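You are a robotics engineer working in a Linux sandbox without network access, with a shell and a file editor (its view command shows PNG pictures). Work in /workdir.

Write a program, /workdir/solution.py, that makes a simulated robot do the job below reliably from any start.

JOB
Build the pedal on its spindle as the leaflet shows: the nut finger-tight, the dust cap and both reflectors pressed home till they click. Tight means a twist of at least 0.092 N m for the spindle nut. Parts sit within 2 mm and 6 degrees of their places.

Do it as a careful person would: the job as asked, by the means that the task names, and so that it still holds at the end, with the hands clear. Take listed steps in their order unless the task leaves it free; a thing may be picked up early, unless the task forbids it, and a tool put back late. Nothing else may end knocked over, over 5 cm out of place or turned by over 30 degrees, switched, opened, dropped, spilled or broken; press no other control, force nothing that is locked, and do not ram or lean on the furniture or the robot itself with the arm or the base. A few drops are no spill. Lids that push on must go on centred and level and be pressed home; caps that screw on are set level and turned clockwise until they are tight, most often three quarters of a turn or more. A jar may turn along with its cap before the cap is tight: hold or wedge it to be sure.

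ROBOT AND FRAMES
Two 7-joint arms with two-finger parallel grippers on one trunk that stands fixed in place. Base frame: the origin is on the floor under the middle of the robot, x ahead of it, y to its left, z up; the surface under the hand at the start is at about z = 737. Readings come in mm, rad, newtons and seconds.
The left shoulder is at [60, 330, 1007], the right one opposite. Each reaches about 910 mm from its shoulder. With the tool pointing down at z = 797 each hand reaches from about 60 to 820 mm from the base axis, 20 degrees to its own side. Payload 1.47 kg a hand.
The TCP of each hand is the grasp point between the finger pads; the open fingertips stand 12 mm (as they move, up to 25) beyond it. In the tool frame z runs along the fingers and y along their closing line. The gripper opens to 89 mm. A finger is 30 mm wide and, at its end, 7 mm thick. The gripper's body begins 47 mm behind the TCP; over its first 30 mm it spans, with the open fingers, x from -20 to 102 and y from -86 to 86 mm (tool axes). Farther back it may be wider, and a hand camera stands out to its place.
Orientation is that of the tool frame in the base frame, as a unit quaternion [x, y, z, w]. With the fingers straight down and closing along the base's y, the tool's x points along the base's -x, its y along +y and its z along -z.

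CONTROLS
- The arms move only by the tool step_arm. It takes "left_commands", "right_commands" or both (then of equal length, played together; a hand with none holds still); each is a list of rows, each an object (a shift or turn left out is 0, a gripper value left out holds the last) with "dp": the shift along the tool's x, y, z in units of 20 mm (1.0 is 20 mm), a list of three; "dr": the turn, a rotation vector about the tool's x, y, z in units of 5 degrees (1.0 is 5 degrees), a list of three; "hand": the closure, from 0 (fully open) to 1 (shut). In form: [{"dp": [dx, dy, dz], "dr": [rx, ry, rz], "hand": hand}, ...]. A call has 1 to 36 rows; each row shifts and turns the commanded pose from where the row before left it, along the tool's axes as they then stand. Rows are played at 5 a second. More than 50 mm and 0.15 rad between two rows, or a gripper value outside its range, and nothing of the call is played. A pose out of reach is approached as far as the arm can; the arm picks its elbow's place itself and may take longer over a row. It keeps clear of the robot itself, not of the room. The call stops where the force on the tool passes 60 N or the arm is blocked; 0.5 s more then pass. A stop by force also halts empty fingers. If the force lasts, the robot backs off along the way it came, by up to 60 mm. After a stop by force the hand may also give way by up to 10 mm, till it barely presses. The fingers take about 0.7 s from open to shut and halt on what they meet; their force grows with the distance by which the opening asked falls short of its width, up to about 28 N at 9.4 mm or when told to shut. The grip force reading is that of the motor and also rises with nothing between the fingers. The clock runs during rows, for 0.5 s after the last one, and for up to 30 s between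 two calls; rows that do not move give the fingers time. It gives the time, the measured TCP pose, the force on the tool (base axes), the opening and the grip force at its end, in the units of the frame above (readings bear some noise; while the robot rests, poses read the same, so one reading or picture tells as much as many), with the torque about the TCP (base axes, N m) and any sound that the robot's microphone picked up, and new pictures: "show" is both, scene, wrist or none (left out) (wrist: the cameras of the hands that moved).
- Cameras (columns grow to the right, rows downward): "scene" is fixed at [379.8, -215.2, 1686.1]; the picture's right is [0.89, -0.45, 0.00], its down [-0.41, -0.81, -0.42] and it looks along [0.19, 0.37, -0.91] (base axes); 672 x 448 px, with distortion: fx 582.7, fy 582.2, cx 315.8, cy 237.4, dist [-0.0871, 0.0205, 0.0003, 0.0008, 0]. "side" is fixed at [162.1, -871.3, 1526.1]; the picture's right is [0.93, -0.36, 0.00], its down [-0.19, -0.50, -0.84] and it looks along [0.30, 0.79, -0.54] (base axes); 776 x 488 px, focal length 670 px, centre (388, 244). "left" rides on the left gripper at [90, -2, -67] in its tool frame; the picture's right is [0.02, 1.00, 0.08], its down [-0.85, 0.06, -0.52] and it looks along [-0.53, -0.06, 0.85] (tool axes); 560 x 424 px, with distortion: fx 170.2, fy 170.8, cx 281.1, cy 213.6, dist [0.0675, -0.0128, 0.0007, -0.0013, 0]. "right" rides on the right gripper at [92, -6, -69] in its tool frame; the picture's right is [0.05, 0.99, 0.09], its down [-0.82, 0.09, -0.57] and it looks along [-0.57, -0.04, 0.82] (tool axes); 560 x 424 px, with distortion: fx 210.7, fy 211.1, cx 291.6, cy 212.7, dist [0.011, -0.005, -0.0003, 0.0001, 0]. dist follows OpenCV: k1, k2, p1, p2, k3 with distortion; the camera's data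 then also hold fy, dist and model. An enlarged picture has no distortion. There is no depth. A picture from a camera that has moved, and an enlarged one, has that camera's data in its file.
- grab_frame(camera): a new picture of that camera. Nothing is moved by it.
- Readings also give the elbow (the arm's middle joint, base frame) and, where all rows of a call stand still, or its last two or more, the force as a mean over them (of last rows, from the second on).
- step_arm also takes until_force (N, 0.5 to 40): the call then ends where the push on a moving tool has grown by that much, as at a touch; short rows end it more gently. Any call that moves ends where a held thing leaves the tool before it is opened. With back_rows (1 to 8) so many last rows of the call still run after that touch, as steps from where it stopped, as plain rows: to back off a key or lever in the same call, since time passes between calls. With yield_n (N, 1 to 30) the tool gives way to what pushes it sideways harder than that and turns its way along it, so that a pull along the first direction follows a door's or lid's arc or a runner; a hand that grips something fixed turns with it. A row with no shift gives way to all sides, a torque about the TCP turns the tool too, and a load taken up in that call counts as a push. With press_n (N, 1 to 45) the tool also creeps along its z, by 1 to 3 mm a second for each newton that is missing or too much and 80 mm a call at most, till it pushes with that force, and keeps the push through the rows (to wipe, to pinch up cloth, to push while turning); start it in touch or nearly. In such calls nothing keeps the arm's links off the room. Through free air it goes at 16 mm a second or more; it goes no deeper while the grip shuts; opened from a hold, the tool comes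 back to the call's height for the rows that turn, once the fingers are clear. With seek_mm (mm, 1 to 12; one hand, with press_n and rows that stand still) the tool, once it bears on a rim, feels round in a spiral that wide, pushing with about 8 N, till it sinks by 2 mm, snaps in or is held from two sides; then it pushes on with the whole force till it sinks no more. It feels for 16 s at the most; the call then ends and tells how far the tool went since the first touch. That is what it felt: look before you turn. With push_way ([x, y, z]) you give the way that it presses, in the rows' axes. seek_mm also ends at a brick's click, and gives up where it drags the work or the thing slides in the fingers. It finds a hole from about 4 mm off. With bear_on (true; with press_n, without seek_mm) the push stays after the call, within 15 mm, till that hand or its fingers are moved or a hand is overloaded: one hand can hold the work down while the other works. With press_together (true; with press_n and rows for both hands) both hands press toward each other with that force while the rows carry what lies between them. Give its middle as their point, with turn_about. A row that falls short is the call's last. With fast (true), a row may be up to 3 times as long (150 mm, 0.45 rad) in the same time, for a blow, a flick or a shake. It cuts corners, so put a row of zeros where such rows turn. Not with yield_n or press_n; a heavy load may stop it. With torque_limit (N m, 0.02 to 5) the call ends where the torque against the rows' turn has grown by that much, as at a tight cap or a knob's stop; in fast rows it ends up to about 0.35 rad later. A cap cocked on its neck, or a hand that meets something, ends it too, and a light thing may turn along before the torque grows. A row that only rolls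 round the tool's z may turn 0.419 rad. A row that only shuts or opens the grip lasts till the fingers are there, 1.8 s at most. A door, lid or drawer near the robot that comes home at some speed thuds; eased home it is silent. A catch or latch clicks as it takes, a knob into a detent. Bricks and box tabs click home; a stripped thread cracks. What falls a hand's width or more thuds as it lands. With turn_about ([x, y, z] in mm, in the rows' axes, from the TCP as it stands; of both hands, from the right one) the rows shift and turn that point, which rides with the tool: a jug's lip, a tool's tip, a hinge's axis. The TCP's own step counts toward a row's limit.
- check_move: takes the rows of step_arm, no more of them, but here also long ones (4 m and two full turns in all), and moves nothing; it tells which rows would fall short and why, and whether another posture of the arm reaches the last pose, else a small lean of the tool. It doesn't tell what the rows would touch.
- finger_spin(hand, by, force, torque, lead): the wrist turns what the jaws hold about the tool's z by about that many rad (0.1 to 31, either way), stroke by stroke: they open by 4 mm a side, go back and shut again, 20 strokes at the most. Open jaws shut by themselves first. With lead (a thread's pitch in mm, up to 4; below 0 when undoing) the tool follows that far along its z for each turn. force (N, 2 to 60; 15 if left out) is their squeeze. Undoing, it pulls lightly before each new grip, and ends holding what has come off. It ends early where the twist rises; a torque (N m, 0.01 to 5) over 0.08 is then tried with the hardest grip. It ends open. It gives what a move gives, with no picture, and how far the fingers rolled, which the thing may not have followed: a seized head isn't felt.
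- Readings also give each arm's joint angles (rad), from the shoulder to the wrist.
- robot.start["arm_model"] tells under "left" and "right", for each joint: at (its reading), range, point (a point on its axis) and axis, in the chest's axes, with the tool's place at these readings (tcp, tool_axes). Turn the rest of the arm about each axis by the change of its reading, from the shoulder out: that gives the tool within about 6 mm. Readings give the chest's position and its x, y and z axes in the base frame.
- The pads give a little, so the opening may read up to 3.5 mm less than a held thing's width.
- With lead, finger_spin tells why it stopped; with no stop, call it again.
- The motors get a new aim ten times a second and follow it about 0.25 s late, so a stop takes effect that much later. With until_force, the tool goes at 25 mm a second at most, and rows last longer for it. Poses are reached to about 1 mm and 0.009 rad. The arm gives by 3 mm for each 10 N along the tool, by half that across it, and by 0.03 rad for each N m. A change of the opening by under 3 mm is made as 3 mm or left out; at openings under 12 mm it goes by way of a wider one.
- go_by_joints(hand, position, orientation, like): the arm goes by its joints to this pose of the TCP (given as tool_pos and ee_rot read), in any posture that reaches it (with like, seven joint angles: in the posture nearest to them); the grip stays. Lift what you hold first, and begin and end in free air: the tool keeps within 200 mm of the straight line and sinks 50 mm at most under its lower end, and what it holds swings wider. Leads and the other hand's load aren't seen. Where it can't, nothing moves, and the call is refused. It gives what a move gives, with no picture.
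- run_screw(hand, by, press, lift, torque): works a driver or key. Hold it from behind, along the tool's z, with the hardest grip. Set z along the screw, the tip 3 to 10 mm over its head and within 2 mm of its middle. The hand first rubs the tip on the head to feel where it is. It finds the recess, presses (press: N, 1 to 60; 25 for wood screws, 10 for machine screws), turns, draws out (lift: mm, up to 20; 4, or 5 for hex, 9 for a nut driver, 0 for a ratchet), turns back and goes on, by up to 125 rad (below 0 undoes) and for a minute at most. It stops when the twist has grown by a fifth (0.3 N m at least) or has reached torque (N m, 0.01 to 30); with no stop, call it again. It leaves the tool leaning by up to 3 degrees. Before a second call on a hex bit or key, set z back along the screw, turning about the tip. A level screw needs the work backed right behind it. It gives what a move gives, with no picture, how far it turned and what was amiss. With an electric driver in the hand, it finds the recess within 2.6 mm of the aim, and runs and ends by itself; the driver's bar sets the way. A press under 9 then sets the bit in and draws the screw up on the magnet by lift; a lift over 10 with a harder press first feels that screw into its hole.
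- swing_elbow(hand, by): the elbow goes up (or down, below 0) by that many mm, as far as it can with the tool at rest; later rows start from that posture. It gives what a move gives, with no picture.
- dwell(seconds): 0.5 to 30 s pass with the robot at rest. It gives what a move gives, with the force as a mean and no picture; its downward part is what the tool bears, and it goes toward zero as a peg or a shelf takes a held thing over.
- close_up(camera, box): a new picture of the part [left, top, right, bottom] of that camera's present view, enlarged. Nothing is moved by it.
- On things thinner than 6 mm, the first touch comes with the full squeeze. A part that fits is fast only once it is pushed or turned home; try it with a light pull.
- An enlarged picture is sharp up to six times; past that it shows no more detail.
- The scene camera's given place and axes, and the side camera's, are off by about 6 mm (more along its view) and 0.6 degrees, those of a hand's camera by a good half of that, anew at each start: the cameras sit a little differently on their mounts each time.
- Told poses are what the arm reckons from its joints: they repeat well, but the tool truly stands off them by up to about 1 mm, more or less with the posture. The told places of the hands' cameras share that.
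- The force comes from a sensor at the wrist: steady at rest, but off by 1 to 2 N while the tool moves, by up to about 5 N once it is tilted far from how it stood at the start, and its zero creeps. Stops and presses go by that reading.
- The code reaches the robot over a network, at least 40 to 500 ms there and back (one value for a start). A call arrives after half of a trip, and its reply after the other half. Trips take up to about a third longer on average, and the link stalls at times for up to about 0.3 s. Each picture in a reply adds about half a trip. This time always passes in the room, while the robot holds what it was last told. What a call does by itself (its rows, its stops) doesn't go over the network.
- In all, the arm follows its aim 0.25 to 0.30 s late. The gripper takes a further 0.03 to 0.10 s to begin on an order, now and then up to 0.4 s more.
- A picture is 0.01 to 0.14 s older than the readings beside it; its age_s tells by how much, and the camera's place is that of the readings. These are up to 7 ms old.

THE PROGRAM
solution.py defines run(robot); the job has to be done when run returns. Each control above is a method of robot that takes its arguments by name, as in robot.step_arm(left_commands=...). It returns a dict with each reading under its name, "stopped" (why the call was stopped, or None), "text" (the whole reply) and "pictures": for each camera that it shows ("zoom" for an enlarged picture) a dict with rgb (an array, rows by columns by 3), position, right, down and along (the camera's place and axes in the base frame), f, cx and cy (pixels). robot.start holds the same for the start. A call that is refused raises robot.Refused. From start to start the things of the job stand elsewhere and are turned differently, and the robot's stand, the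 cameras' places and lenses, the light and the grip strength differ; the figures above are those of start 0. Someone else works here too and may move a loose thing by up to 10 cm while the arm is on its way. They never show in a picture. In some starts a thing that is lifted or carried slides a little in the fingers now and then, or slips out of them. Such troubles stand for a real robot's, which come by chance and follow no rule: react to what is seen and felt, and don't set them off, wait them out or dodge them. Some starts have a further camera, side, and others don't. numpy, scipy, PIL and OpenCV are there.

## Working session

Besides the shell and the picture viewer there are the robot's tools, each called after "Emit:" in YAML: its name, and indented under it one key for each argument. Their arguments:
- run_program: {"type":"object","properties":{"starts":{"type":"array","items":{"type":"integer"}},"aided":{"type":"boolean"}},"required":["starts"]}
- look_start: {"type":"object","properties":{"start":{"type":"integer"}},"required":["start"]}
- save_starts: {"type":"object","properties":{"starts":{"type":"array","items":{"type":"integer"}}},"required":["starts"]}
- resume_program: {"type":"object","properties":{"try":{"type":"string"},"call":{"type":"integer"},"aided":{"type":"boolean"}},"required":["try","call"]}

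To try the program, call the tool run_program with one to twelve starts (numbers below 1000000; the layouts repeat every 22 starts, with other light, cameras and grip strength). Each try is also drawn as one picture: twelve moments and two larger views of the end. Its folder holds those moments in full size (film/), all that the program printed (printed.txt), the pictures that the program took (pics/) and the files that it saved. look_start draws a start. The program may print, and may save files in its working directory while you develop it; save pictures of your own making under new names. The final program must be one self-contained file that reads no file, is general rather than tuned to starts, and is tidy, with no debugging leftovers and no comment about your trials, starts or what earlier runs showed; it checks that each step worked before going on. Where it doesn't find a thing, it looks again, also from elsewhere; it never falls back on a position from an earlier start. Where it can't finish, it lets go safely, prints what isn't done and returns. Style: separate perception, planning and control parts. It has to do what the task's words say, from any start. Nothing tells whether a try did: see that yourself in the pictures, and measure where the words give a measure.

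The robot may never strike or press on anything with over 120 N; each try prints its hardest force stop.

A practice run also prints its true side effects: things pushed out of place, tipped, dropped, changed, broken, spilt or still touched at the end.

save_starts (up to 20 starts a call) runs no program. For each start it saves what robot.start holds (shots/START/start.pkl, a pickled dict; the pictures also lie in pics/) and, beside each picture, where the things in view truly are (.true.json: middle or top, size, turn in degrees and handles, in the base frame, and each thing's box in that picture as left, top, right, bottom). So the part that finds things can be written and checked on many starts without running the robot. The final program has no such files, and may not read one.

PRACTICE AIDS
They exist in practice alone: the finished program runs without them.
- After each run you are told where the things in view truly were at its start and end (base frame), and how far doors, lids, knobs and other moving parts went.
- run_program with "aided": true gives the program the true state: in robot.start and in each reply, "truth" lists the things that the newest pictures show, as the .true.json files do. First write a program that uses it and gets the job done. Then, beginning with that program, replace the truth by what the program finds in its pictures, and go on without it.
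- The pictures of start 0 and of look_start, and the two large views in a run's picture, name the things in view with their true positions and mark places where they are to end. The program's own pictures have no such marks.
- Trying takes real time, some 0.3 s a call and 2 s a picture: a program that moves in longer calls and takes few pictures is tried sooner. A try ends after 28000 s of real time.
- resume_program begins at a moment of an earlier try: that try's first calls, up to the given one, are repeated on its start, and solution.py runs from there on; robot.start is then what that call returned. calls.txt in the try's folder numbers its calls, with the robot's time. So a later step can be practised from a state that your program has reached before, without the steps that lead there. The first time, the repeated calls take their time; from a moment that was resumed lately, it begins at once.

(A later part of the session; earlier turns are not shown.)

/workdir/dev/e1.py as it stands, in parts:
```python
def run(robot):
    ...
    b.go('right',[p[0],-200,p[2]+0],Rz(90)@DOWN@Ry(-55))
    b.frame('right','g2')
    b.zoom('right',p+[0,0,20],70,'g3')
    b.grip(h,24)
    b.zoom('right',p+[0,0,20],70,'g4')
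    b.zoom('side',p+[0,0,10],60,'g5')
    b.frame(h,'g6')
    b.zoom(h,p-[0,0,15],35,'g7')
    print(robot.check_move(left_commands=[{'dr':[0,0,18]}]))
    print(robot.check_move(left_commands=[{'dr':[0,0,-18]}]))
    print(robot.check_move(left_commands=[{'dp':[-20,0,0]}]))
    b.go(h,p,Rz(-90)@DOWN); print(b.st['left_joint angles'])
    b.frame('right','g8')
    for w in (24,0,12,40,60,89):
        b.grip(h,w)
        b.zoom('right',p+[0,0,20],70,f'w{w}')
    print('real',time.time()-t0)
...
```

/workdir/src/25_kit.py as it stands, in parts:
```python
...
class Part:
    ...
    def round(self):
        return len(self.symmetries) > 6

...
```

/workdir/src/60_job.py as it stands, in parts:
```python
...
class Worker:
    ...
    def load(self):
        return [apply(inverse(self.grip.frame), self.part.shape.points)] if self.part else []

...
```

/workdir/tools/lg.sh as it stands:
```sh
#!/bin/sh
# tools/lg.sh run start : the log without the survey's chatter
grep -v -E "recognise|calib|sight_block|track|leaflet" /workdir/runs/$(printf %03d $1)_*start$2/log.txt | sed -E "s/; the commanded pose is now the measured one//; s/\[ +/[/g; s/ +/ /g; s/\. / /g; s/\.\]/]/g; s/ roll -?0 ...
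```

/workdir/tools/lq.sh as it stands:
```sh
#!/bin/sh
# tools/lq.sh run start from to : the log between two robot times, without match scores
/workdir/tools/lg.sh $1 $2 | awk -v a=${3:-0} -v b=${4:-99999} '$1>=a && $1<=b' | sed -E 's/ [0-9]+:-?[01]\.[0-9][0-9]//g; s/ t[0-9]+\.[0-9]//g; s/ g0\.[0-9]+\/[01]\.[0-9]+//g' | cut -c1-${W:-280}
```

View /workdir/runs/032_start8/film.png

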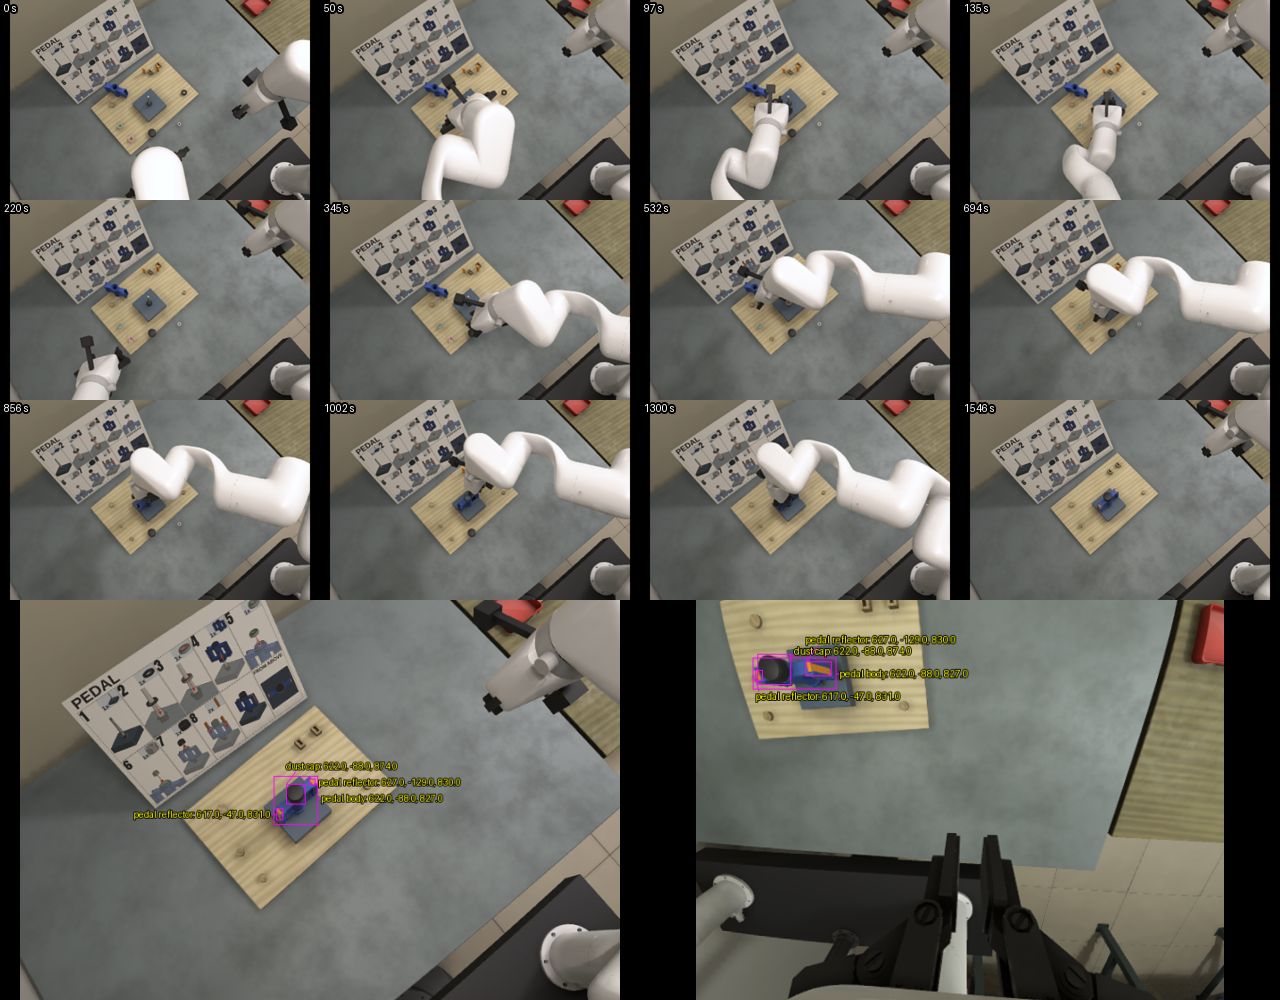

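```bash
cd /workdir && for s in 3 4 5 6 9 11; do echo == $s; tools/lq.sh 32 $s | grep -E "ELBOW|UNWIND" | sed 's/left_commands//' | head -16; done
```

```text
== 3
120 UNWIND left [-0 -8 25 108 -1 69 25]
272 ELBOW [296.0, 415.1, 1167.1] [-30 52 59 112 -23 9 -40] [616 -62 907] face 113 lean 45 
== 4
2 ELBOW [29.1, 420.0, 1289.0] [59 -28 -22 119 -10 87 -140] [566 -281 1000] face -0 lean -0 by
462 UNWIND left [1 -8 23 108 -1 69 25]
1047 ELBOW [252.0, 466.0, 1189.0] [134 -46 -124 120 -114 24 81] [631 208 860] face 166 lean 38 roll -2 
1062 UNWIND left [1 -8 23 108 -1 69 25]
== 5
3 ELBOW [58.9, 444.0, 1282.0] [71 -29 -44 116 -20 86 -147] [369 -129 1097] face 0 lean 0 right_commands
317 ELBOW [39.0, 425.9, 1288.1] [-125 25 134 122 -15 60 4] [573 190 958] face 148 lean 33 roll 6 
955 ELBOW [-1.0, 411.1, 1287.1] [-142 28 151 134 -24 48 22] [490 364 1117] face 180 lean 10 
== 6
2 ELBOW [5.0, 471.0, 1263.1] [56 -38 -38 117 -23 94 -158] [459 -60 1033] face -0 lean -0 right_commands
== 9
161 ELBOW [276.9, 452.0, 1171.1] [-41 52 67 120 -21 14 -49] [640 -24 901] face 105 lean 45 
223 ELBOW [32.0, 436.0, 1283.8] [56 -28 -43 124 -23 61 19] [553 141 952] face 169 lean 33 roll 2 
== 11
206 ELBOW [246.8, 444.9, 1208.0] [-45 44 72 121 -43 12 -11] [564 64 932] face 149 lean 48 roll -1 
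229 ELBOW [283.7, 421.0, 1181.0] [-32 48 54 120 -50 -1 -9] [598 28 845] face 116 lean 45 
230 ELBOW [288.1, 442.1, 1160.8] [-36 53 59 119 -51 4 -15] [598 28 842] face 120 lean 45 
231 ELBOW [284.1, 421.1, 1180.0] [-32 48 54 120 -51 -2 -8] [598 28 839] face 116 lean 45 
233 ELBOW [288.9, 441.9, 1161.0] [-36 53 59 119 -52 3 -14] [597 29 836] face 120 lean 45 
234 ELBOW [285.0, 420.9, 1180.0] [-32 48 53 120 -52 -3 -8] [597 30 833] face 116 lean 45 
235 ELBOW [289.0, 442.9, 1159.9] [-36 53 58 119 -52 2 -14] [596 30 830] face 120 lean 45 
236 ELBOW [285.0, 419.1, 1180.0] [-32 48 52 120 -52 -4 -8] [596 32 827] face 116 lean 45 
237 ELBOW [290.0, 445.9, 1156.0] [-37 54 59 118 -57 3 -10] [594 32 824] face 120 lean 45 
238 ELBOW [287.1, 424.1, 1175.0] [-32 49 52 120 -58 -4 -3] [594 33 821] face 116 lean 45 
239 ELBOW [290.9, 447.0, 1154.1] [-37 55 58 118 -58 1 -10] [593 33 818] face 120 lean 45 
240 ELBOW [288.0, 421.0, 1174.9] [-31 49 51 119 -59 -5 -3] [593 35 815] face 116 lean 45 
242 ELBOW [289.9, 450.1, 1153.2] [-38 55 61 118 -56 7 -11] [592 34 814] face 120 lean 45 
245 ELBOW [265.1, 468.8, 1171.9] [-46 53 75 118 -51 17 -13] [598 29 843] face 116 lean 45 
254 ELBOW [259.0, 507.0, 1141.1] [-52 59 70 121 -53 15 -21] [537 64 862] face 116 lean 45 
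260 ELBOW [226.1, 462.2, 1215.0] [-52 42 75 122 -50 16 -1] [609 98 863] face 116 lean 45 
```

```bash
cd /workdir && python3 -c "
import pickle,numpy as np
np.set_printoptions(precision=2,suppress=True,linewidth=200)
s=pickle.load(open('shots/8/start.pkl','rb'))
m=s['arm_model']['left']
for k,v in m.items(): print(k,np.array(v).round(2).tolist())
print(s['left_elbow'],s['left_joint angles'])
"; ls dev
```

```text
at [0.69, -0.13, 0.03, 1.83, 0.0, 1.45, -2.43]
range [[-3.05, 3.05], [-2.02, 2.06], [-3.05, 3.05], [-0.05, 3.16], [-3.05, 3.05], [-1.66, 3.11], [-3.05, 3.05]]
point [[60.0, 330.0, 0.0], [60.0, 330.0, 0.0], [29.7, 354.9, 290.4], [68.9, 320.7, 297.4], [332.1, 90.9, 332.5], [332.1, 90.9, 332.5], [389.3, 41.1, 235.4]]
axis [[0.0, 0.0, -1.0], [0.63, 0.77, 0.0], [0.1, -0.08, -0.99], [0.66, 0.75, 0.0], [-0.75, 0.65, 0.12], [0.66, 0.75, -0.0], [0.0, -0.0, 1.0]]
base.py
e1.py
e2.py
e3.py
e4.py
e5.py
e6.py
e7.py
log.py
m0.py
m1.py
m2.py
m3.py
m4.py
m5.py
m6.py
meas.py
off.py
only_survey.py
t1.py
t_elbow.py
t_flip.py
t_green.py
t_probe.py
t_reach.py
view.pyTraceback (most recent call last):
  File "<string>", line 6, in <module>
    for k,v in m.items(): print(k,np.array(v).round(2).tolist())
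                                  ~~~~~~~~~~~~~~~~~^^^
numpy._core._exceptions._UFuncOutputCastingError: Cannot cast ufunc 'multiply' output from dtype('float64') to dtype('bool') with casting rule 'same_kind'
```

```bash
cd /workdir && tools/lq.sh 32 4 | sed -n '/transfer red/,/transfer green/p' | head -34; echo ....; tools/lq.sh 32 4 | sed -n '/transfer dust/,$p' | head -24; grep -E "recognise dust" runs/032_start4/log.txt | cut -c1-250
```

```text
160 transfer red bearing left cost 7.9 w 23 pick [637 95 774] face -130 lean -0 end [612 -36 862] face 147 lean -0 h 54.0 foot [7 0 20.27]
175 loose red bearing True [641.82 99.6 756.32] [641.82 99.6 753.44] yaw 5.5 table 734.3 =0.88 
175 transfer red bearing left cost 7.9 w 23 pick [637 94 774] face -129 lean -0 end [612 -36 862] face 147 lean -0 h 54.0 foot [7 0 20.27]
186 work_free True -4.0:-1 -7.6:-1 -10.6:-1 w 22.9
186 transfer red bearing left cost 6.7 w 23 end [612 -36 862] face 147 lean -0 h 54.0 foot [7 0 20.27]
194 fixture True [618.01 -40.51 745.67] yaw -2.6 =0.82
194 held d(tool) [0.09 -0.02 -1 ] rot [-0.08 0.01 0.15]
197 held d(tool) [0.02 0.02 -0.03] rot [-0.05 0.02 0.16]
204 press [9 5 1.8] 10.1 9.9:0 w 22.9
210 press [25.1 8 4 ] 25.4 25.6:0 w 22.9
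213 touch red bearing left cost 4.8 w 0 end [612 -37 823] face 147 lean 45 foot [-20.37 0 30.57]
222 fixture True [618.16 -39.92 745.77] yaw -2.6 =0.75
222 mounted red bearing True [0.17 -0.35 8.97] yaw -1.5 tilt 7.2 high -37 =0.95 
222 touch red bearing left cost 5.9 w 0 end [611 -36 823] face 147 lean 52 foot [-22.78 0 27.79]
247 press [19.3 38 3.5] 7.3 3.1:4 3.7:8 4.5:10 5.6:14 5.8:18 6.0:20 6.1:24 6.3:27 6.5:31(-4,3) 6.7:36(-4,3) 7.1:38 7.3:38 6.1:1 w 12.8
260 press [12.1 38 3 ] 27.1 -1.2:3 -1.0:6 -0.9:9 -0.6:13 -0.2:16 0.0:18 0.2:21 0.7:24 1.0:27 1.5:29 2.1:32 2.6:34 6.0:33(6,-3) 27.1:0['stopped in row 1 (left hand): the held thing left the tool'] 26.9:-2 w 22.9
267 reply left ['heard: thud'] [612 -36 907] face 148 lean 52 w 69.5 F [-0.4 2.1 -0.2]
271 fixture True [616.19 -38.06 745.89] yaw -2.4 =0.71
271 mounted red bearing True [-0.1 0.08 3.79] yaw 0.7 tilt 4.0 high 120 =0.93 
271 touch red bearing left cost 5.1 w 0 end [608 -38 824] face 178 lean 45 foot [-19.92 -0 31.01]
295 press [13.5 38 3.5] 6.3 1.1:2 2.0:7 2.1:10 2.7:15(-4,2) 3.2:18(-4,1) 4.8:21 5.7:23 5.8:28(-5,1) 5.9:32(-5,2) 6.1:36(-4,2) 6.2:37 6.3:40 5.6:1 w 12.8
302 not reached [-0.98 -0.15 1.21] [0.01 -0.18 -0.04]
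305 fixture True [616.62 -38.42 746.01] yaw -2.4 =0.78
305 mounted red bearing True [0.52 -0.36 -0.26] yaw 0.7 tilt 0.9 high -69 =0.93 
305 transfer body left cost 16.4 w 26 pick [810 157 766] face -164 lean 15 roll 6 end [576 258 767] face -150 lean 15 foot [-37.95 -0 7.13]
328 not reached [-1.22 -12.61 9.84] [-1.03 0.35 0.58]
331 not reached [-0.44 0.61 1.14] [0.07 -0.03 -0.23]
332 loose body True [816.08 156.32 749.16] [778.08 145.48 749.16] yaw 105.9 tilt 90.0 table 733.8 =0.85 =0.65 
332 transfer body left cost 16.7 w 26 pick [811 157 766] face -164 lean 15 roll 6 end [420 45 766] face 90 lean 15 foot [-38.03 -0 7.1 ]
357 work_free True -4.2:-1 -7.2:-1 -10.1:-1 w 25.5
357 transfer body left cost 12.7 w 26 end [420 45 766] face 90 lean 15 foot [-38.03 -0 7.1 ]
374 not reached [-1 1.38 -0.05] [-0.32 -0.21 -0.04]
376 held d(tool) [0.57 0.11 -0.37] rot [-0.39 -0.28 -0.14]
383 press [17 2 1.8] 8.2 8.2:7 7.4:0 w 25.5
....
909 transfer dust cap right cost 1.5 w 31 pick [640 145 774] face -135 lean 15 end [619 -40 888] face -151 lean 15 h 0.9 foot [-9.3 -0 25.62]
914 cannot play right hand would fall short: row 4, 5, 6, 7, 8 (row 4: joint 1 at its end (1 is at the shoulder); short by 14.0 mm and 0.07 rad; another posture of the arm reaches the last pose)
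914 cannot play right hand would fall short: row 4, 5, 6, 7, 8 (row 4: joint 1 at its end (1 is at the shoulder); short by 14.0 mm and 0.07 rad; another posture of the arm reaches the last pose)
914 transfer dust cap left cost 1.0 w 31 pick [631 145 773] face 165 lean -0 end [611 -37 887] face 149 lean -0 h 0.9 foot [7 -0 25.92]
924 not reached [-0.8 0.4 0.9] [-0.24 -0.02 0.09]
936 not reached [1.12 0.17 -0.56] [0.11 -0.02 -0.17]
939 loose dust cap False [638.08 143.18 756.81] [638.08 143.18 746.8 ] yaw -0.1 table 735.3 =-0.01 =0.04 
939 SETBACK it could not be taken from where it was last seen
946 not reached [3 0.6 0.2] [-0.11 -0.36 -0.01]
958 transfer dust cap left cost 18.2 w 31 pick [626 207 762] face 171 lean 60 end [475 169 765] face -150 lean -30 foot [0.69 0 15.6 ]
980 loose dust cap True [639.62 205.99 742.54] [639.62 205.99 752.55] yaw 16.7 tilt 180.0 table 732.5 =0.85 =0.83 
980 transfer dust cap left cost 18.2 w 31 pick [626 209 760] face 167 lean 60 end [475 169 762] face -150 lean -30 foot [0.69 -0 15.6 ]
993 work_free True -8.2:0 w 30.8
993 transfer dust cap left cost 13.6 w 31 end [475 169 762] face -150 lean -30 foot [0.69 -0 15.6 ]
1006 held d(tool) [-2.14 -0.11 0.67] rot [-0.55 22.17 -1.59]
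1008 reply left ["stopped in row 6 (left hand): the force on the tool changed by as much as was asked; the commanded pose now lies on the row's line, as far along as the tool got"] [481 171 767] face -151 lean -51 roll 1 w 30.8 F [0.2 -0.1 -1.6]
1009 SETBACK the hand met something on its way in
1009 transfer dust cap None
1009 SETBACK no hand can get at it
1009 transfer dust cap None
1009 SETBACK no hand can get at it
1009 transfer dust cap None
1009 SETBACK no hand can get at it
1009 transfer dust cap None
[65/14/45] recognise dust cap [646.8  143.46 749.42] -> 0.94 [644.   139.62 745.92] yaw -0.1 tilt 0.0 v14:0.94 v14:0.94 v14:0.77 
[1195/133/958] recognise dust cap [640.4  207.89 750.28] -> 0.89 [639.95 204.41 755.3 ] yaw 5.7 tilt 180.0 v85:0.80 v85:0.80 v85:0.89 
```

View /workdir/runs/032_start4/film.png

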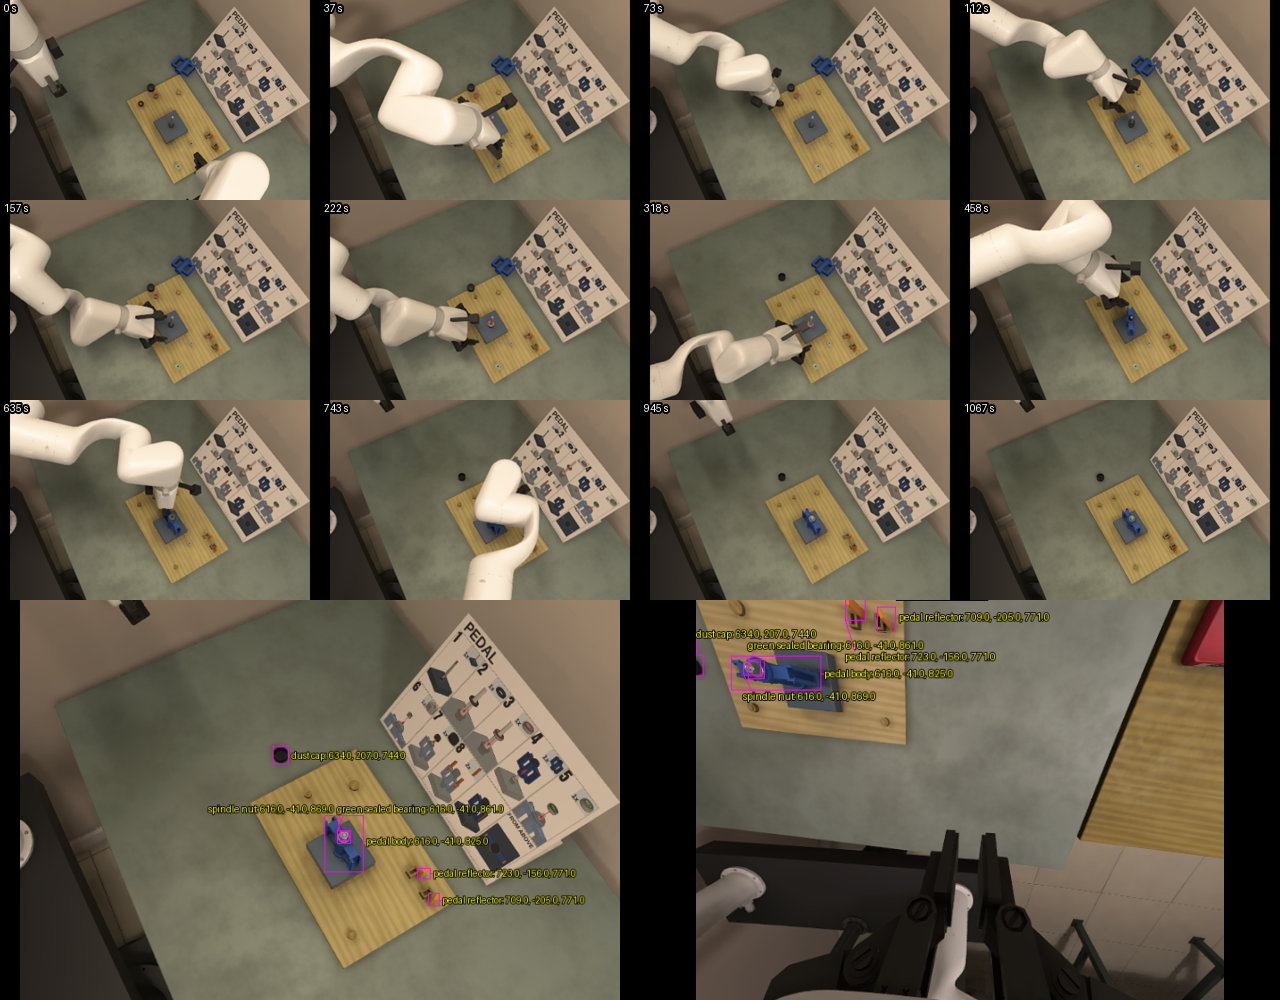

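```bash
cd /workdir && tools/lq.sh 32 5 | sed -n '/transfer first/,$p' | grep -v -E "not reached|ELBOW" | head -48 | cut -c1-230;  grep -E "recognise first" runs/032_start5/log.txt | cut -c1-200
```

```text
911 transfer first reflector right cost 3.7 w 4 pick [720 -39 823] face -172 lean 15 end [620 106 890] face -179 lean 15 h 13.0 foot [-18.25 -0 61.95]
924 loose first reflector True [718.46 -38.7 782.5 ] [718.46 -38.7 758.32] yaw 96.8 table 747.2 =0.82 
924 transfer first reflector right cost 3.7 w 4 pick [720 -39 823] face -173 lean 15 end [621 106 890] face -179 lean 15 h 13.0 foot [-18.25 -0 61.95]
934 work_free True -8.5:0 w 4.8
934 transfer first reflector right cost 1.8 w 4 end [621 106 890] face -179 lean 15 h 13.0 foot [-18.25 -0 61.95]
936 reply right ['stopped in row 8 (right hand): the held thing left the tool'] [693 -16 968] face -174 lean 15 w 0.0 F [-0.3 -0.3 0.4]
936 SETBACK the first reflector is not in the fingers
941 transfer first reflector None
941 SETBACK it could not be taken from where it was last seen
957 transfer first reflector left cost 14.4 w 12 pick [660 -60 786] face -141 lean 45 roll -1 end [620 129 875] face -89 lean -45 h 13.0 foot [-17.12 0 19.53]
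978 loose first reflector True [678.69 -40.65 761.65] [659.66 -55.59 761.65] yaw -51.9 tilt 90.0 table 748.3 =0.93 
978 transfer first reflector left cost 14.5 w 12 pick [659 -57 788] face -142 lean 45 roll -1 end [619 132 877] face -89 lean -45 h 13.0 foot [-17.12 0 19.53]
992 work_free True -4.4:-3 -6.3:-3 -7.2:-3 -10.2:-3 w 12.0
992 transfer first reflector left cost 6.2 w 12 end [619 132 877] face -89 lean -45 h 13.0 foot [-17.12 0 19.53]
1004 fixture True [619.62 66.7 760.02] yaw 1.3 body [0 0 0] yaw 89.7 =0.87 =0.76
1004 held d(tool) [0.5 -0.07 0.04] rot [0.73 -2.94 -0.53]
1012 held d(tool) [0.39 0.02 -0.34] rot [0.17 -1.11 -0.13]
1018 press [9 5 1.8] 3.4 3.2:2 3.3:4 3.4:7 3.3:3 w 12.0
1023 held d(tool) [0.14 0.21 -0 ] rot [-0.52 -0.05 0.45]
1029 press [9 5 1.8] 5.4 5.1:1 5.3:4 5.4:6 5.3:1 w 12.0
1032 press [33.3 8 4 ] -0.1 -0.2:5 -0.1:9 -0.5:0 w 12.0
1036 held d(tool) [0.18 -0.18 -0.16] rot [-0.19 -0.2 0.13]
1043 press [9 5 1.8] 5.3 5.2:3 5.3:6 5.0:1 w 12.0
1046 press [33.5 8 4 ] 0.2 0.0:5 0.2:9 -0.2:0 w 12.0
1050 held d(tool) [0.31 -0.06 -0.27] rot [-0.08 -0.51 0.11]
1056 press [9 5 1.8] 3.5 3.3:2 3.4:4 3.5:7 3.3:2 w 12.0
1057 SETBACK it did not go on
1057 transfer first reflector left cost 7.1 w 12 end [619 130 880] face -89 lean -40 h 13.0 foot [-15.6 -0.08 18.8 ]
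1063 fixture True [619.71 66.78 760.1 ] yaw 1.4 body [0 0 0] yaw 86.0 =0.83 =0.79
1063 held d(tool) [-0.1 -0.13 0.08] rot [-0.27 0.42 0.29]
1069 held d(tool) [0.28 -0.01 -0.22] rot [0.22 -0.69 -0.14]
1077 press [9 5 1.8] 5.6 5.6:3 5.4:5 5.6:7 5.3:0 w 12.0
1079 press [33.1 8 4 ] 0.1 -0.1:6 0.1:8 -0.2:0 w 12.0
1084 held d(tool) [0.05 -0.05 -0.04] rot [-0.06 0.02 0.03]
1090 press [9 5 1.8] 5.3 5.0:1 5.1:3 5.3:6 5.1:1 w 12.0
1093 press [33.4 8 4 ] 0.1 -0.1:5 0.1:9 -0.2:0 w 12.0
1098 held d(tool) [0.2 -0.03 -0.17] rot [-0.04 -0.39 0.09]
1104 press [9 5 1.8] 3.5 3.4:3 3.4:4 3.5:6 3.3:1 w 12.0
1109 held d(tool) [0.11 -0.06 -0.09] rot [-0.04 -0.12 0.04]
1115 press [9 5 1.8] 3.6 1.3:1 3.3:2 3.4:3 3.6:5 3.5:1 w 12.0
1116 SETBACK it did not go on
1116 transfer first reflector left cost 8.9 w 12 end [623 129 880] face -92 lean -39 h 13.0 foot [-15.06 -0.36 18.36]
1122 fixture True [619.7 66.8 760.16] yaw 1.4 body [0 0 0] yaw 80.2 =0.84 =0.81
1122 held d(tool) [0.07 0.1 -0.05] rot [-0.03 0.01 0.15]
1128 held d(tool) [0.22 -0.07 -0.18] rot [0.14 -0.49 -0.08]
1136 press [9 5 1.8] 5.7 5.5:3 5.6:5 5.7:7 5.4:1 w 12.0
1138 press [33 8 4] 0.0 -0.2:5 0.0:9 -0.2:0 w 12.0
1143 held d(tool) [0.19 0.1 -0.16] rot [0.09 -0.2 -0.08]
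[43/10/41] recognise first reflector [727.6  -51.73 762.67] -> 0.9 [719.79 -40.94 758.8 ] yaw 98.2 tilt 0.0 v11:0.91 v11:0.90 
[1011/113/941] recognise first reflector [674.8  -43.11 762.22] -> 0.93 [659.56 -55.95 760.95] yaw 129.1 tilt 90.0 v93:0.93 v93:0.93 
[1024/116/957] recognise first reflector [682.   -33.26 762.22] -> 0.77 [661.39 -59.01 760.52] yaw -51.3 tilt 90.0 v99:0.78 v99:0.77 
[1611/142/1347] recognise first reflector [444.     1.43 763.82] -> 0.92 [438.71  46.2  751.12] yaw 0.9 tilt 90.0 v145:0.92 v145:0.92 
```

```bash
cd /workdir && for s in 6 8 9; do echo == $s; tools/lq.sh 32 $s | sed -n '/transfer dust/,/touch dust/p' | grep -v -E "not reached|ELBOW|fixture" | cut -c1-200; done
```

```text
== 6
684 transfer dust cap left cost 1.0 w 31 pick [742 286 786] face 180 lean 5 end [597 177 898] face 153 lean 5 h 0.9 foot [-0.76 -0 25.77]
697 loose dust cap True [742.67 286.33 770.98] [742.67 286.33 761.12] yaw -11.2 table 749.8 =0.84 =0.68 
697 transfer dust cap left cost 1.0 w 31 pick [741 286 787] face -176 lean 5 end [597 178 899] face 153 lean 5 h 0.9 foot [-0.76 -0 25.77]
708 work_free True -4.0:-1 -7.1:-1 -11.4:-1 w 30.4
708 transfer dust cap left cost 0.0 w 31 end [597 178 899] face 153 lean 5 h 0.9 foot [-0.76 -0 25.77]
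711 reply left ['heard: thud', 'stopped in row 7 (left hand): the held thing left the tool'] [691 266 922] face 173 lean 5 w 0.0 F [-0.5 -0.5 0.2]
711 SETBACK the dust cap is not in the fingers
717 transfer dust cap left cost 2.0 w 31 pick [664 247 788] face -115 lean -10 end [596 179 900] face 138 lean -10 h 0.9 foot [8.52 0 25.67]
731 loose dust cap True [664.9 250.15 770.38] [664.9 250.15 760.53] yaw -5.8 table 749.2 =0.82 =0.52 
731 transfer dust cap left cost 1.9 w 31 pick [663 247 787] face -126 lean -10 end [596 179 899] face 138 lean -10 h 0.9 foot [8.52 0 25.67]
742 work_free True -4.2:-2 -7.7:-2 -11.4:-2 w 30.4
742 transfer dust cap left cost 0.3 w 31 end [596 179 899] face 138 lean -10 h 0.9 foot [8.52 0 25.67]
750 held d(tool) [-0.57 -0.02 0.71] rot [0.05 -0.47 0.29]
755 held d(tool) [0.15 -0.02 -0.09] rot [0.12 0.04 0.52]
762 press [7.6 5 1.8] 6.1 5.9:2 6.0:4 6.1:7 5.9:1 w 30.4
765 press [1.5 8 4 ] 0.0 -0.2:1 0.0:6 0.0:9 -0.2:0 w 30.4
769 touch dust cap left cost 0.0 w 0 end [599 177 919] face 168 lean -0 foot [0 -0 46.9]
== 8
1206 transfer dust cap right cost 1.2 w 32 pick [523 -30 774] face -149 lean 5 end [620 -89 890] face -146 lean 5 h 0.9 foot [-0.79 0 26.08]
1220 loose dust cap True [525.42 -28.35 757.25] [525.42 -28.35 746.98] yaw -6.9 table 735.2 =0.85 =0.67 
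1220 transfer dust cap right cost 1.1 w 32 pick [519 -31 773] face -157 lean -0 end [618 -92 890] face -131 lean -0 h 0.9 foot [7 -0 26.11]
1233 work_free True -10.8:0 w 32.0
1233 transfer dust cap right cost 0.1 w 32 end [618 -92 890] face -131 lean -0 h 0.9 foot [7 -0 26.11]
1235 reply right ['stopped in row 5 (right hand): the held thing left the tool'] [518 -31 900] face -157 lean 0 w 0.0 F [1.5 0.8 -0.1]
1235 SETBACK the dust cap is not in the fingers
1240 transfer dust cap right cost 2.3 w 32 pick [541 -26 774] face -59 lean -10 end [618 -90 891] face -161 lean -10 h 0.9 foot [8.58 0 25.97]
1260 loose dust cap True [538.87 -21.88 757.37] [538.87 -21.88 747.1 ] yaw -10.3 table 735.3 =0.83 =0.50 
1260 transfer dust cap right cost 2.3 w 32 pick [541 -25 774] face -55 lean -10 end [618 -89 891] face -161 lean -10 h 0.9 foot [8.58 -0 25.97]
1274 work_free True -4.0:-1 -7.6:-1 -11.6:-1 w 32.0
1274 transfer dust cap right cost 0.2 w 32 end [618 -89 891] face -161 lean -10 h 0.9 foot [8.58 -0 25.97]
1284 held d(tool) [-0.34 0.01 -0.02] rot [-0.12 0.04 -0.29]
1290 held d(tool) [-0.29 0.04 0.25] rot [0.08 -0.73 0.9 ]
1298 press [7.7 5 1.8] 6.5 6.4:2 6.5:5 6.4:1 w 32.0
1301 press [1.3 8 4 ] 0.1 -0.1:2 0.1:8(-4,-2) -0.1:2 w 32.0
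1304 touch dust cap right cost 0.0 w 0 end [622 -88 911] face -161 lean -0 foot [0 -0 47.75]
== 9
918 transfer dust cap left cost 4.0 w 30 pick [836 66 760] face 164 lean 38 end [637 -24 881] face 141 lean 37 h 0.9 foot [-12.23 0 26.9 ]
942 loose dust cap True [843.83 64.28 742.17] [843.83 64.28 732.5 ] yaw -11.3 table 732.5 =0.82 =0.54 
942 transfer dust cap left cost 4.0 w 30 pick [837 66 761] face 169 lean 38 end [638 -23 882] face 141 lean 37 h 0.9 foot [-12.23 -0 26.9 ]
950 reply left ["stopped in row 8 (left hand): the force on the tool changed by as much as was asked; the commanded pose now lies on the row's line, as far along as the tool got"] [836 66 763] face 16
952 SETBACK the hand met something on its way in
952 transfer dust cap left cost 5.4 w 30 pick [839 69 761] face 139 lean 38 end [638 -23 882] face 141 lean 37 h 0.9 foot [-12.23 0 26.9 ]
959 loose dust cap True [843.55 63.73 742.14] [843.55 63.73 732.46] yaw -21.5 table 732.5 =0.86 =0.52 
959 transfer dust cap left cost 4.9 w 30 pick [836 69 760] face 143 lean 45 end [636 -22 881] face 141 lean 45 h 0.9 foot [-13.07 0 26.16]
972 work_free True -3.9:-3 -5.6:-3 -7.6:-4 -10.0:-4 w 29.9
972 transfer dust cap left cost 1.7 w 30 end [636 -22 881] face 141 lean 45 h 0.9 foot [-13.07 0 26.16]
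979 held d(tool) [-0.73 0.04 1.54] rot [0 0.31 -0 ]
984 held d(tool) [-0.01 -0.01 -0.01] rot [0.01 -0.05 0.01]
990 press [7.5 5 1.8] 4.9 2.0:2 2.0:4 4.8:2 4.8:5 4.9:7 4.6:1 w 29.9
994 press [2.6 8 4 ] 0.0 -0.1:3 -0.1:7 0.0:8 -0.4:0 w 29.9
997 touch dust cap left cost 0.5 w 0 end [643 -28 898] face 156 lean -0 foot [0 -0 46.55]
```

```bash
cd /workdir && sed -n '/^def ring_shape/,$p' src/20_shapes.py; grep -E "held|fixture" runs/032_start5/log.txt | awk -F'/' '{split($3,a,"]"); if (a[1]>1000 && a[1]<1060) print}' | grep -o -E "v[0-9]+:" | tr -d '\n'
```

```text
def ring_shape(outer, inner, height, bands=()):
    """A ring with broken edges; the bands are the radii where the colour of its faces changes."""
    face = [inner + 0.52, *bands, outer - 0.43]
    return Shape([Solid([(inner, 0.52), *[(r, 0) for r in face], (outer, 0.43), (outer, height - 0.43),
                         *[(r, height) for r in face[::-1]], (inner, height - 0.52)])])


def nut_shape():
    flats = [Solid([(5.2, -3), (6.53, -3.77), (6.53, 3.77), (5.2, 3)], (0.3, 8.75), turn(z=30 + 60 * i))
             for i in range(6)]
    return Shape([Solid([(4.09, 0.5), (4.59, 0), (6.55, 0), (6.55, 9.05), (4.59, 9.05), (4.09, 8.55)])] + flats, 1.0)


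def cap_shape():
    return Shape([Solid([(13.9, 0), (16.27, 0), (16.27, 15.56), (15.05, 18.64), (0, 21), (0, 17), (13.9, 17)])])


def body_shape():
    """The pedal body stands along z; its wings reach out along x, each ending in a slot."""
    solids = [Solid([(13.2, 0), (15.97, 0), (15.97, 9.04), (13.58, 9.04), (13.58, 70.15), (15.95, 70.15),
                     (15.95, 77), (13.7, 77), (13.7, 81.7), (13.1, 82.3), (11.83, 82.3), (11.33, 81.8),
                     (11.33, 75.05), (7.95, 75.05), (7.95, 9), (12.3, 9), (12.3, 1)])]
    for k in (-1, 1):
        solids += [box((9 * k, 34.2 * k), 8.9, (12.2, 21), rounding=0.9),
                   box((9 * k, 34.2 * k), 8.9, (61.15, 70.07), rounding=0.9),
                   box((34.2 * k, 39.15 * k), 11, (12.2, 70.07), rounding=0.7),
                   box((39.15 * k, 46.3 * k), 11, (12.2, 17.9), rounding=0.7)]
        for j in (-1, 1):
            solids += [box((39.15 * k, 46.3 * k), (6.92 * j, 11 * j), (17.9, 70.07), rounding=0.7),
                       box((44.76 * k, 46.3 * k), (5.14 * j, 6.92 * j), (17.9, 68), rounding=0.3)]
    return Shape(solids)


@functools.cache
def block_shape():
    return Shape([box(50, 50, (0, 27), rounding=1.9), Solid(hexagon(15), (27, 36.8)),
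                  Solid([(0, 36.8), (11, 36.8), (11, 39.5), (5.98, 39.5), (5.98, 55.1), (3.95, 102), *THREAD])])


def thread_shape():
    return Shape([Solid([(0, THREAD[0][1]), *THREAD])], 0.5)


def fitting_shapes():
    """The pegs, the stand and the holders on the board, whose origin is where the block is set out."""
    pegs = [[disc(9, 0, 8, at=shift(*peg)), disc(3, 8, 14, at=shift(*peg))] for peg in PEGS]
    holders = [[box(12, 8, (0, 14), at=shift(105, y))] for y in (-105, -150)]
    return [Shape(solids) for solids in pegs + [[disc(11.5, 0, 6, at=shift(105, 115))]] + holders]


def board_shape():
    return Shape([box((-100, 160), 190, (-12, 0))])


def leaflet_shape():
    """The largest sheet: it faces along -x and leans back from its foot on the y axis."""
    return Shape([box((0, 1), 220, (0, 335), at=turn(y=35))])


def fingertip(width):
    """How far the fingers reach beyond the TCP at this opening."""
    return np.interp(width, [0, 5, 13, 24, 32, 45, 60, 75, 89], [24.2, 24.5, 24.9, 24.9, 24.5, 23.3, 20.9, 17.1, 12.05])


@functools.cache
def finger_shape():
    """One finger, from the end of its pad's face: the pad looks along y, the tip along z."""
    flat = turn(x=90)
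    return Shape([Solid(rounded_rectangle(14.56, -47.2, -1.34, 2.5), (0, 2), flat),
                  Solid(rounded_rectangle(16, -48.6, 0, 4)[:12] + [(-16, -48.6), (16, -48.6)], (2, 7), flat),
                  Solid(rounded_rectangle(8, -42, -7.3, 7)[:12] + [(-8, -42), (8, -42)], (7, 14), flat)])


def fingers(tool, width):
    """Both fingers as (shape, pose)."""
    return [(finger_shape(), tool @ turn(z=angle) @ shift(0, -width / 2, fingertip(width))) for angle in (0, 180)]


@functools.cache
def hand_shapes(width):
    """Boxes round the hand behind its fingers, in the tool frame. Its own camera sees the first five."""
    tip, half, boxes = fingertip(width), width / 2, []
    for k in (-1, 1):  # the fingers' links
        boxes += [box(14, (k * half, k * (half + 23)), (-60, tip - 40)),
                  box(12, (k * (half + 20), k * min(half + 56, 86)), (-100, tip - 58))]
    boxes += [box((-21, 32), 62, (-110, -46.5)),  # palm
              box((-62, 45), 50, (-110, -90)),
              box((72, 112), 22, (-105, -52)),  # camera
              box((32, 72), 14, (-110, -88))]  # its bracket
    return [Shape([solid], 22.0) for solid in boxes]


@functools.cache
def hand_points(width):
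    """Points that stand for the fingers, and points for the rest of the hand, in the tool frame."""
    plate = rounded_rectangle(16, -48, 0, 4)[:12] + list(itertools.product((-6, 0, 6), (0,)))
    plate += list(itertools.product(np.linspace(-16, 16, 6), np.linspace(-11, -46, 6)))
    back = [(0, -7.3)] + list(itertools.product((-7, 0, 7), np.linspace(-11, -39, 5)))
    finger = [(x, y, z) for x, z in plate for y in (0, -7)] + [(x, -14, z) for x, z in back]
    return (np.vstack([apply(pose, finger) for _, pose in fingers(np.eye(4), width)]),
            np.vstack([shape.solids[0].cloud(shape.spacing) for shape in hand_shapes(width)]))
v102:v103:v102:v103:v104:v105:v106:v107:v108:
```

```bash
cd /workdir && python3 dev/view.py 2 640 32/5:105,-106,108,-109 && echo ok
```

```text
ok
```

View /tmp/a.png

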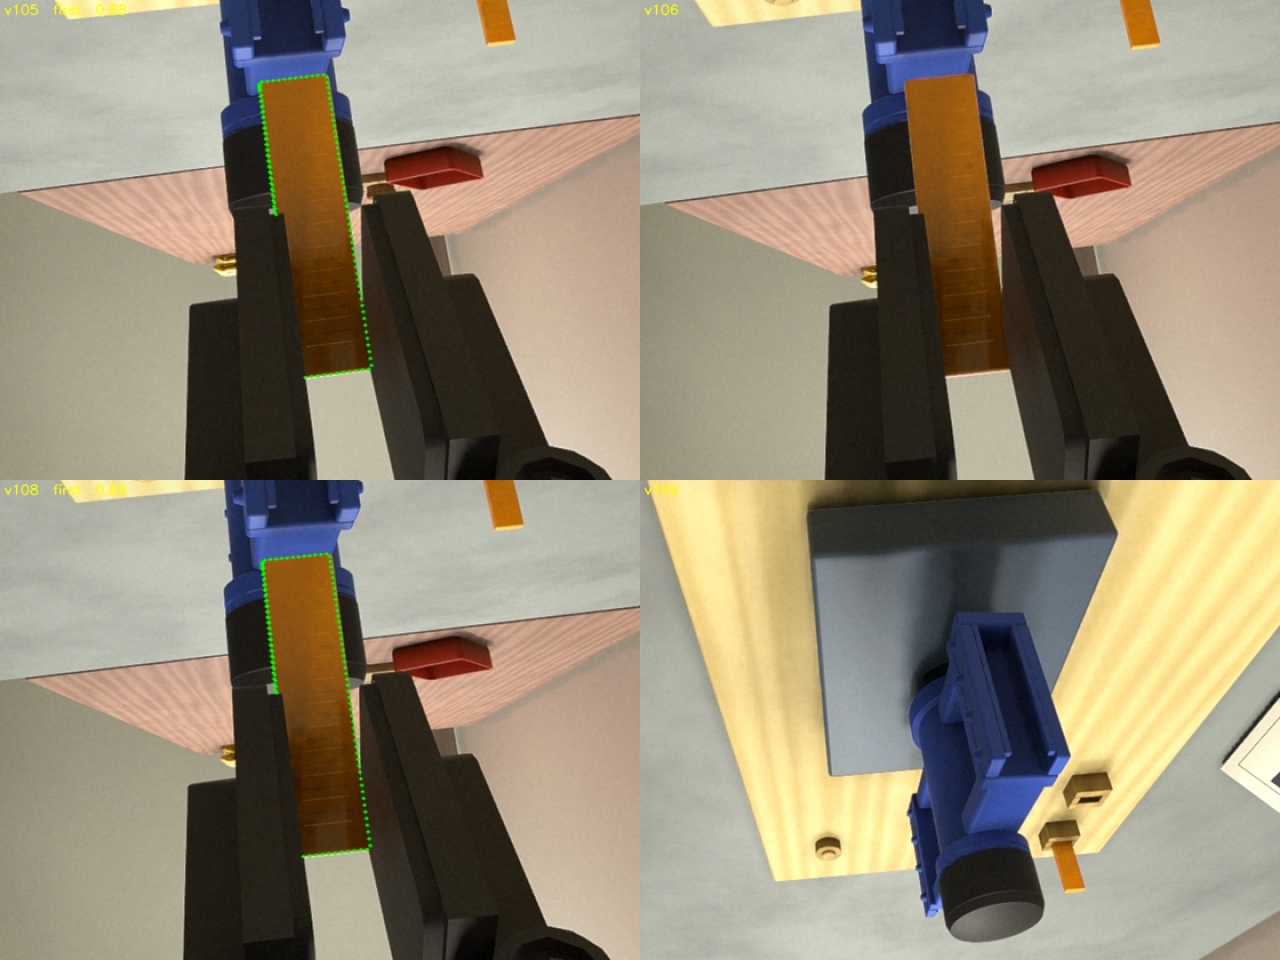

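```bash
cd /workdir && tools/lq.sh 32 3 | sed -n '/transfer nut/,/touch nut/p' | grep -v -E "not reached|ELBOW" | cut -c1-170 | awk 'NR<26 || /is_held_down True|transfer|press/' | head -50; echo == 9;  tools/lq.sh 32 9 | sed -n '/transfer nut/,/transfer dust/p' | grep -v -E "not reached|ELBOW|fixture" | sed 's/: the force on the tool changed.*got"//' | cut -c1-200
```

```text
616 transfer nut right cost 4.8 w 12 pick [675 24 774] face -123 lean 5 end [627 -66 896] face -156 lean 5 h 7.0 foot [-7.39 0 26.56]
628 loose nut True [674.86 20.21 751.19] [674.86 20.21 746.97] yaw -1.4 table 735.8 =0.64 
628 transfer nut right cost 4.8 w 12 pick [678 20 774] face 179 lean 10 end [627 -65 896] face -141 lean 10 h 7.0 foot [-7.77 -0 26.51]
637 loose nut True [674.6 20.43 750.85] [674.6 20.43 746.64] yaw -0.6 table 735.5 =0.76 
637 transfer nut right cost 4.8 w 12 pick [678 20 774] face 179 lean 10 end [627 -65 896] face -141 lean 10 h 7.0 foot [-7.77 -0 26.51]
644 reply right ["stopped in row 8 (right hand): the force on the tool changed by as much as was asked; the commanded pose now lies on the row's line, as far along as the
645 SETBACK the hand met something on its way in
645 transfer nut left cost 4.4 w 12 pick [680 20 774] face 179 lean 5 end [628 -70 895] face 144 lean 5 h 7.0 foot [-7.39 -0 26.56]
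669 loose nut True [674.22 21.04 750.98] [674.22 21.04 746.77] yaw -1.1 table 735.6 =0.70 
669 transfer nut left cost 4.4 w 12 pick [679 21 774] face 179 lean 5 end [628 -69 895] face 144 lean 5 h 7.0 foot [-7.39 -0 26.56]
681 work_free True -4.4:-1 -11.4:-1 w 12.1
681 transfer nut left cost 0.1 w 12 end [628 -69 895] face 144 lean 5 h 7.0 foot [-7.39 -0 26.56]
688 fixture True [621.52 -67.15 746.91] yaw 8.4 body [0 0 0] yaw 88.0 =0.73 =0.76
688 held d(tool) [0.01 -0.03 0.07] rot [-0.05 -0.02 0.21]
694 held d(tool) [0.17 -0.01 -0.13] rot [0.03 0.02 0.08]
700 press [5.8 5 1.8] 3.1 3.1:-2 3.1:-1 3.1:2 3.1:5 3.1:6 3.1:0 w 12.1
703 held d(tool) [0.15 -0.01 -0.1 ] rot [0.04 0.15 0 ]
708 press [5.8 5 1.8] 2.7 2.2:-4 2.7:1 2.7:4 2.7:7 2.7:2 w 12.1
709 SETBACK it did not go on
709 transfer nut left cost 0.2 w 12 end [626 -68 895] face 174 lean 5 h 7.0 foot [-7.05 -0.05 26.4 ]
716 fixture True [620.6 -66.47 746.75] yaw 8.3 body [-0 0 0] yaw 87.5 =0.76 =0.77
716 held d(tool) [-0.1 0.02 -0.02] rot [-0.01 -0.33 -0.13]
721 held d(tool) [0.03 0 -0.01] rot [-0.01 0.04 -0.08]
726 press [5.8 5 1.8] 2.9 2.9:2 2.9:5 2.9:7 2.9:1 w 12.1
729 held d(tool) [0.05 0 -0.03] rot [0.03 -0.12 -0.07]
734 press [5.8 5 1.8] 2.8 1.7:3 2.8:5 2.8:8 2.8:4 w 12.1
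735 transfer nut left cost 0.2 w 12 end [622 -71 895] face 113 lean 5 h 7.0 foot [-7.07 -0.03 26.34]
753 press [5.8 5 1.8] 3.0 3.0:-1 3.0:0 3.0:2 3.0:4 3.0:7 3.0:0 w 12.1
761 press [5.8 5 1.8] 2.9 2.9:2 2.9:5 2.9:3 w 12.1
762 transfer nut left cost 0.6 w 12 end [624 -64 895] face -156 lean 5 h 7.0 foot [-7.02 -0.03 25.92]
780 press [5.8 5 1.8] 2.7 2.7:1 2.7:3 2.7:6 2.7:0 w 12.1
790 press [5.8 5 1.8] 2.9 2.9:2 2.9:3 2.9:5 2.8:0 w 12.1
791 transfer nut left cost 0.7 w 12 end [619 -69 895] face 84 lean 5 h 7.0 foot [-7.07 -0.05 25.82]
810 press [5.8 5 1.8] 2.4 2.4:-1 2.4:1 2.5:4 2.4:5 2.4:0 w 12.1
819 press [5.8 5 1.8] 2.4 2.4:-1 2.4:1 2.4:4 2.4:6 2.4:0 w 12.1
820 transfer nut left cost 1.4 w 12 end [621 -59 894] face -126 lean 5 h 7.0 foot [-7.02 -0.04 25.78]
842 press [5.8 5 1.8] 3.3 1.4:0 3.3:3 3.3:4 3.3:6 3.3:0 w 12.1
847 is_held_down True 0.0:-6 0.0:-5 w 12.1
== 9
670 transfer nut left cost 2.2 w 12 pick [504 135 759] face 137 lean 5 end [641 -26 891] face 134 lean 5 h 7.0 foot [-0.38 -0 26.55]
682 loose nut True [504.36 133.78 734.48] [504.36 133.78 730.28] yaw 18.6 table 730.3 =0.74 
682 transfer nut left cost 2.2 w 12 pick [503 135 757] face 139 lean 5 end [639 -26 889] face 134 lean 5 h 7.0 foot [-0.38 -0 26.55]
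688 reply left ["stopped in row 8 (left hand)] [503 135 759] face 138 lean 5 w 20.0 F [0.5 0.2 -0.1]
689 SETBACK the hand met something on its way in
689 transfer nut left cost 2.4 w 12 pick [503 133 757] face -161 lean 5 end [639 -26 889] face 134 lean 5 h 7.0 foot [-0.38 -0 26.55]
697 loose nut True [504.65 133.46 734.96] [504.65 133.46 730.76] yaw 19.5 table 730.8 =0.67 
697 transfer nut left cost 2.4 w 12 pick [503 133 757] face -160 lean 5 end [640 -27 889] face 134 lean 5 h 7.0 foot [-0.38 -0 26.55]
703 reply left ["stopped in row 8 (left hand)] [503 132 759] face -161 lean 5 w 20.3 F [0.3 0.5 0.4]
705 SETBACK the hand met something on its way in
705 transfer nut right cost 2.2 w 12 pick [511 136 757] face -160 lean -0 end [647 -25 890] face -151 lean -0 h 7.0 foot [-7 -0 26.56]
727 loose nut True [504.08 133.41 734.98] [504.08 133.41 730.78] yaw 18.1 table 730.8 =0.67 
727 transfer nut right cost 2.2 w 12 pick [511 136 757] face -162 lean -0 end [647 -25 890] face -151 lean -0 h 7.0 foot [-7 -0 26.56]
738 work_free True -10.0:0 w 12.0
738 transfer nut right cost 0.0 w 12 end [647 -25 890] face -151 lean -0 h 7.0 foot [-7 -0 26.56]
746 held d(tool) [-0.08 -0.03 -0.49] rot [0.21 0.35 -0.02]
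751 held d(tool) [0.05 -0.01 -0.04] rot [0.13 -0.03 0.01]
755 press [5.8 5 1.8] 5.4 3.1:0 5.4:2 5.4:2 w 12.0
760 is_held_down True 0.0:-5 0.0:-3 w 12.0
763 touch nut right cost 0.1 w 12 end [642 -28 884] face 180 lean -0 foot [0 0 26.86]
768 mounted nut True [-0.07 -0.31 6.76] yaw 0.5 tilt 0.3 high 123 =0.59 
768 touch nut right cost 0.1 w 12 end [642 -28 883] face -180 lean -0 foot [0 0 26.86]
837 reply right ['fingers rolled: 18.151', 'strokes: 7'] [642 -28 887] face 40 lean 1 w 19.5 F [-0.1 0.4 0.6]
910 reply right ['fingers rolled: 16.616', 'strokes: 8', 'stopped: the twist at the wrist rose to the torque asked for'] [642 -28 884] face -158 lean -0 roll 1 w 19.5 F [-0.2 0.3 0.4]
918 mounted nut True [-0.11 -0.33 0.3 ] yaw 32.4 tilt 0.3 high 118 =0.65 
918 transfer dust cap left cost 4.0 w 30 pick [836 66 760] face 164 lean 38 end [637 -24 881] face 141 lean 37 h 0.9 foot [-12.23 0 26.9 ]
```

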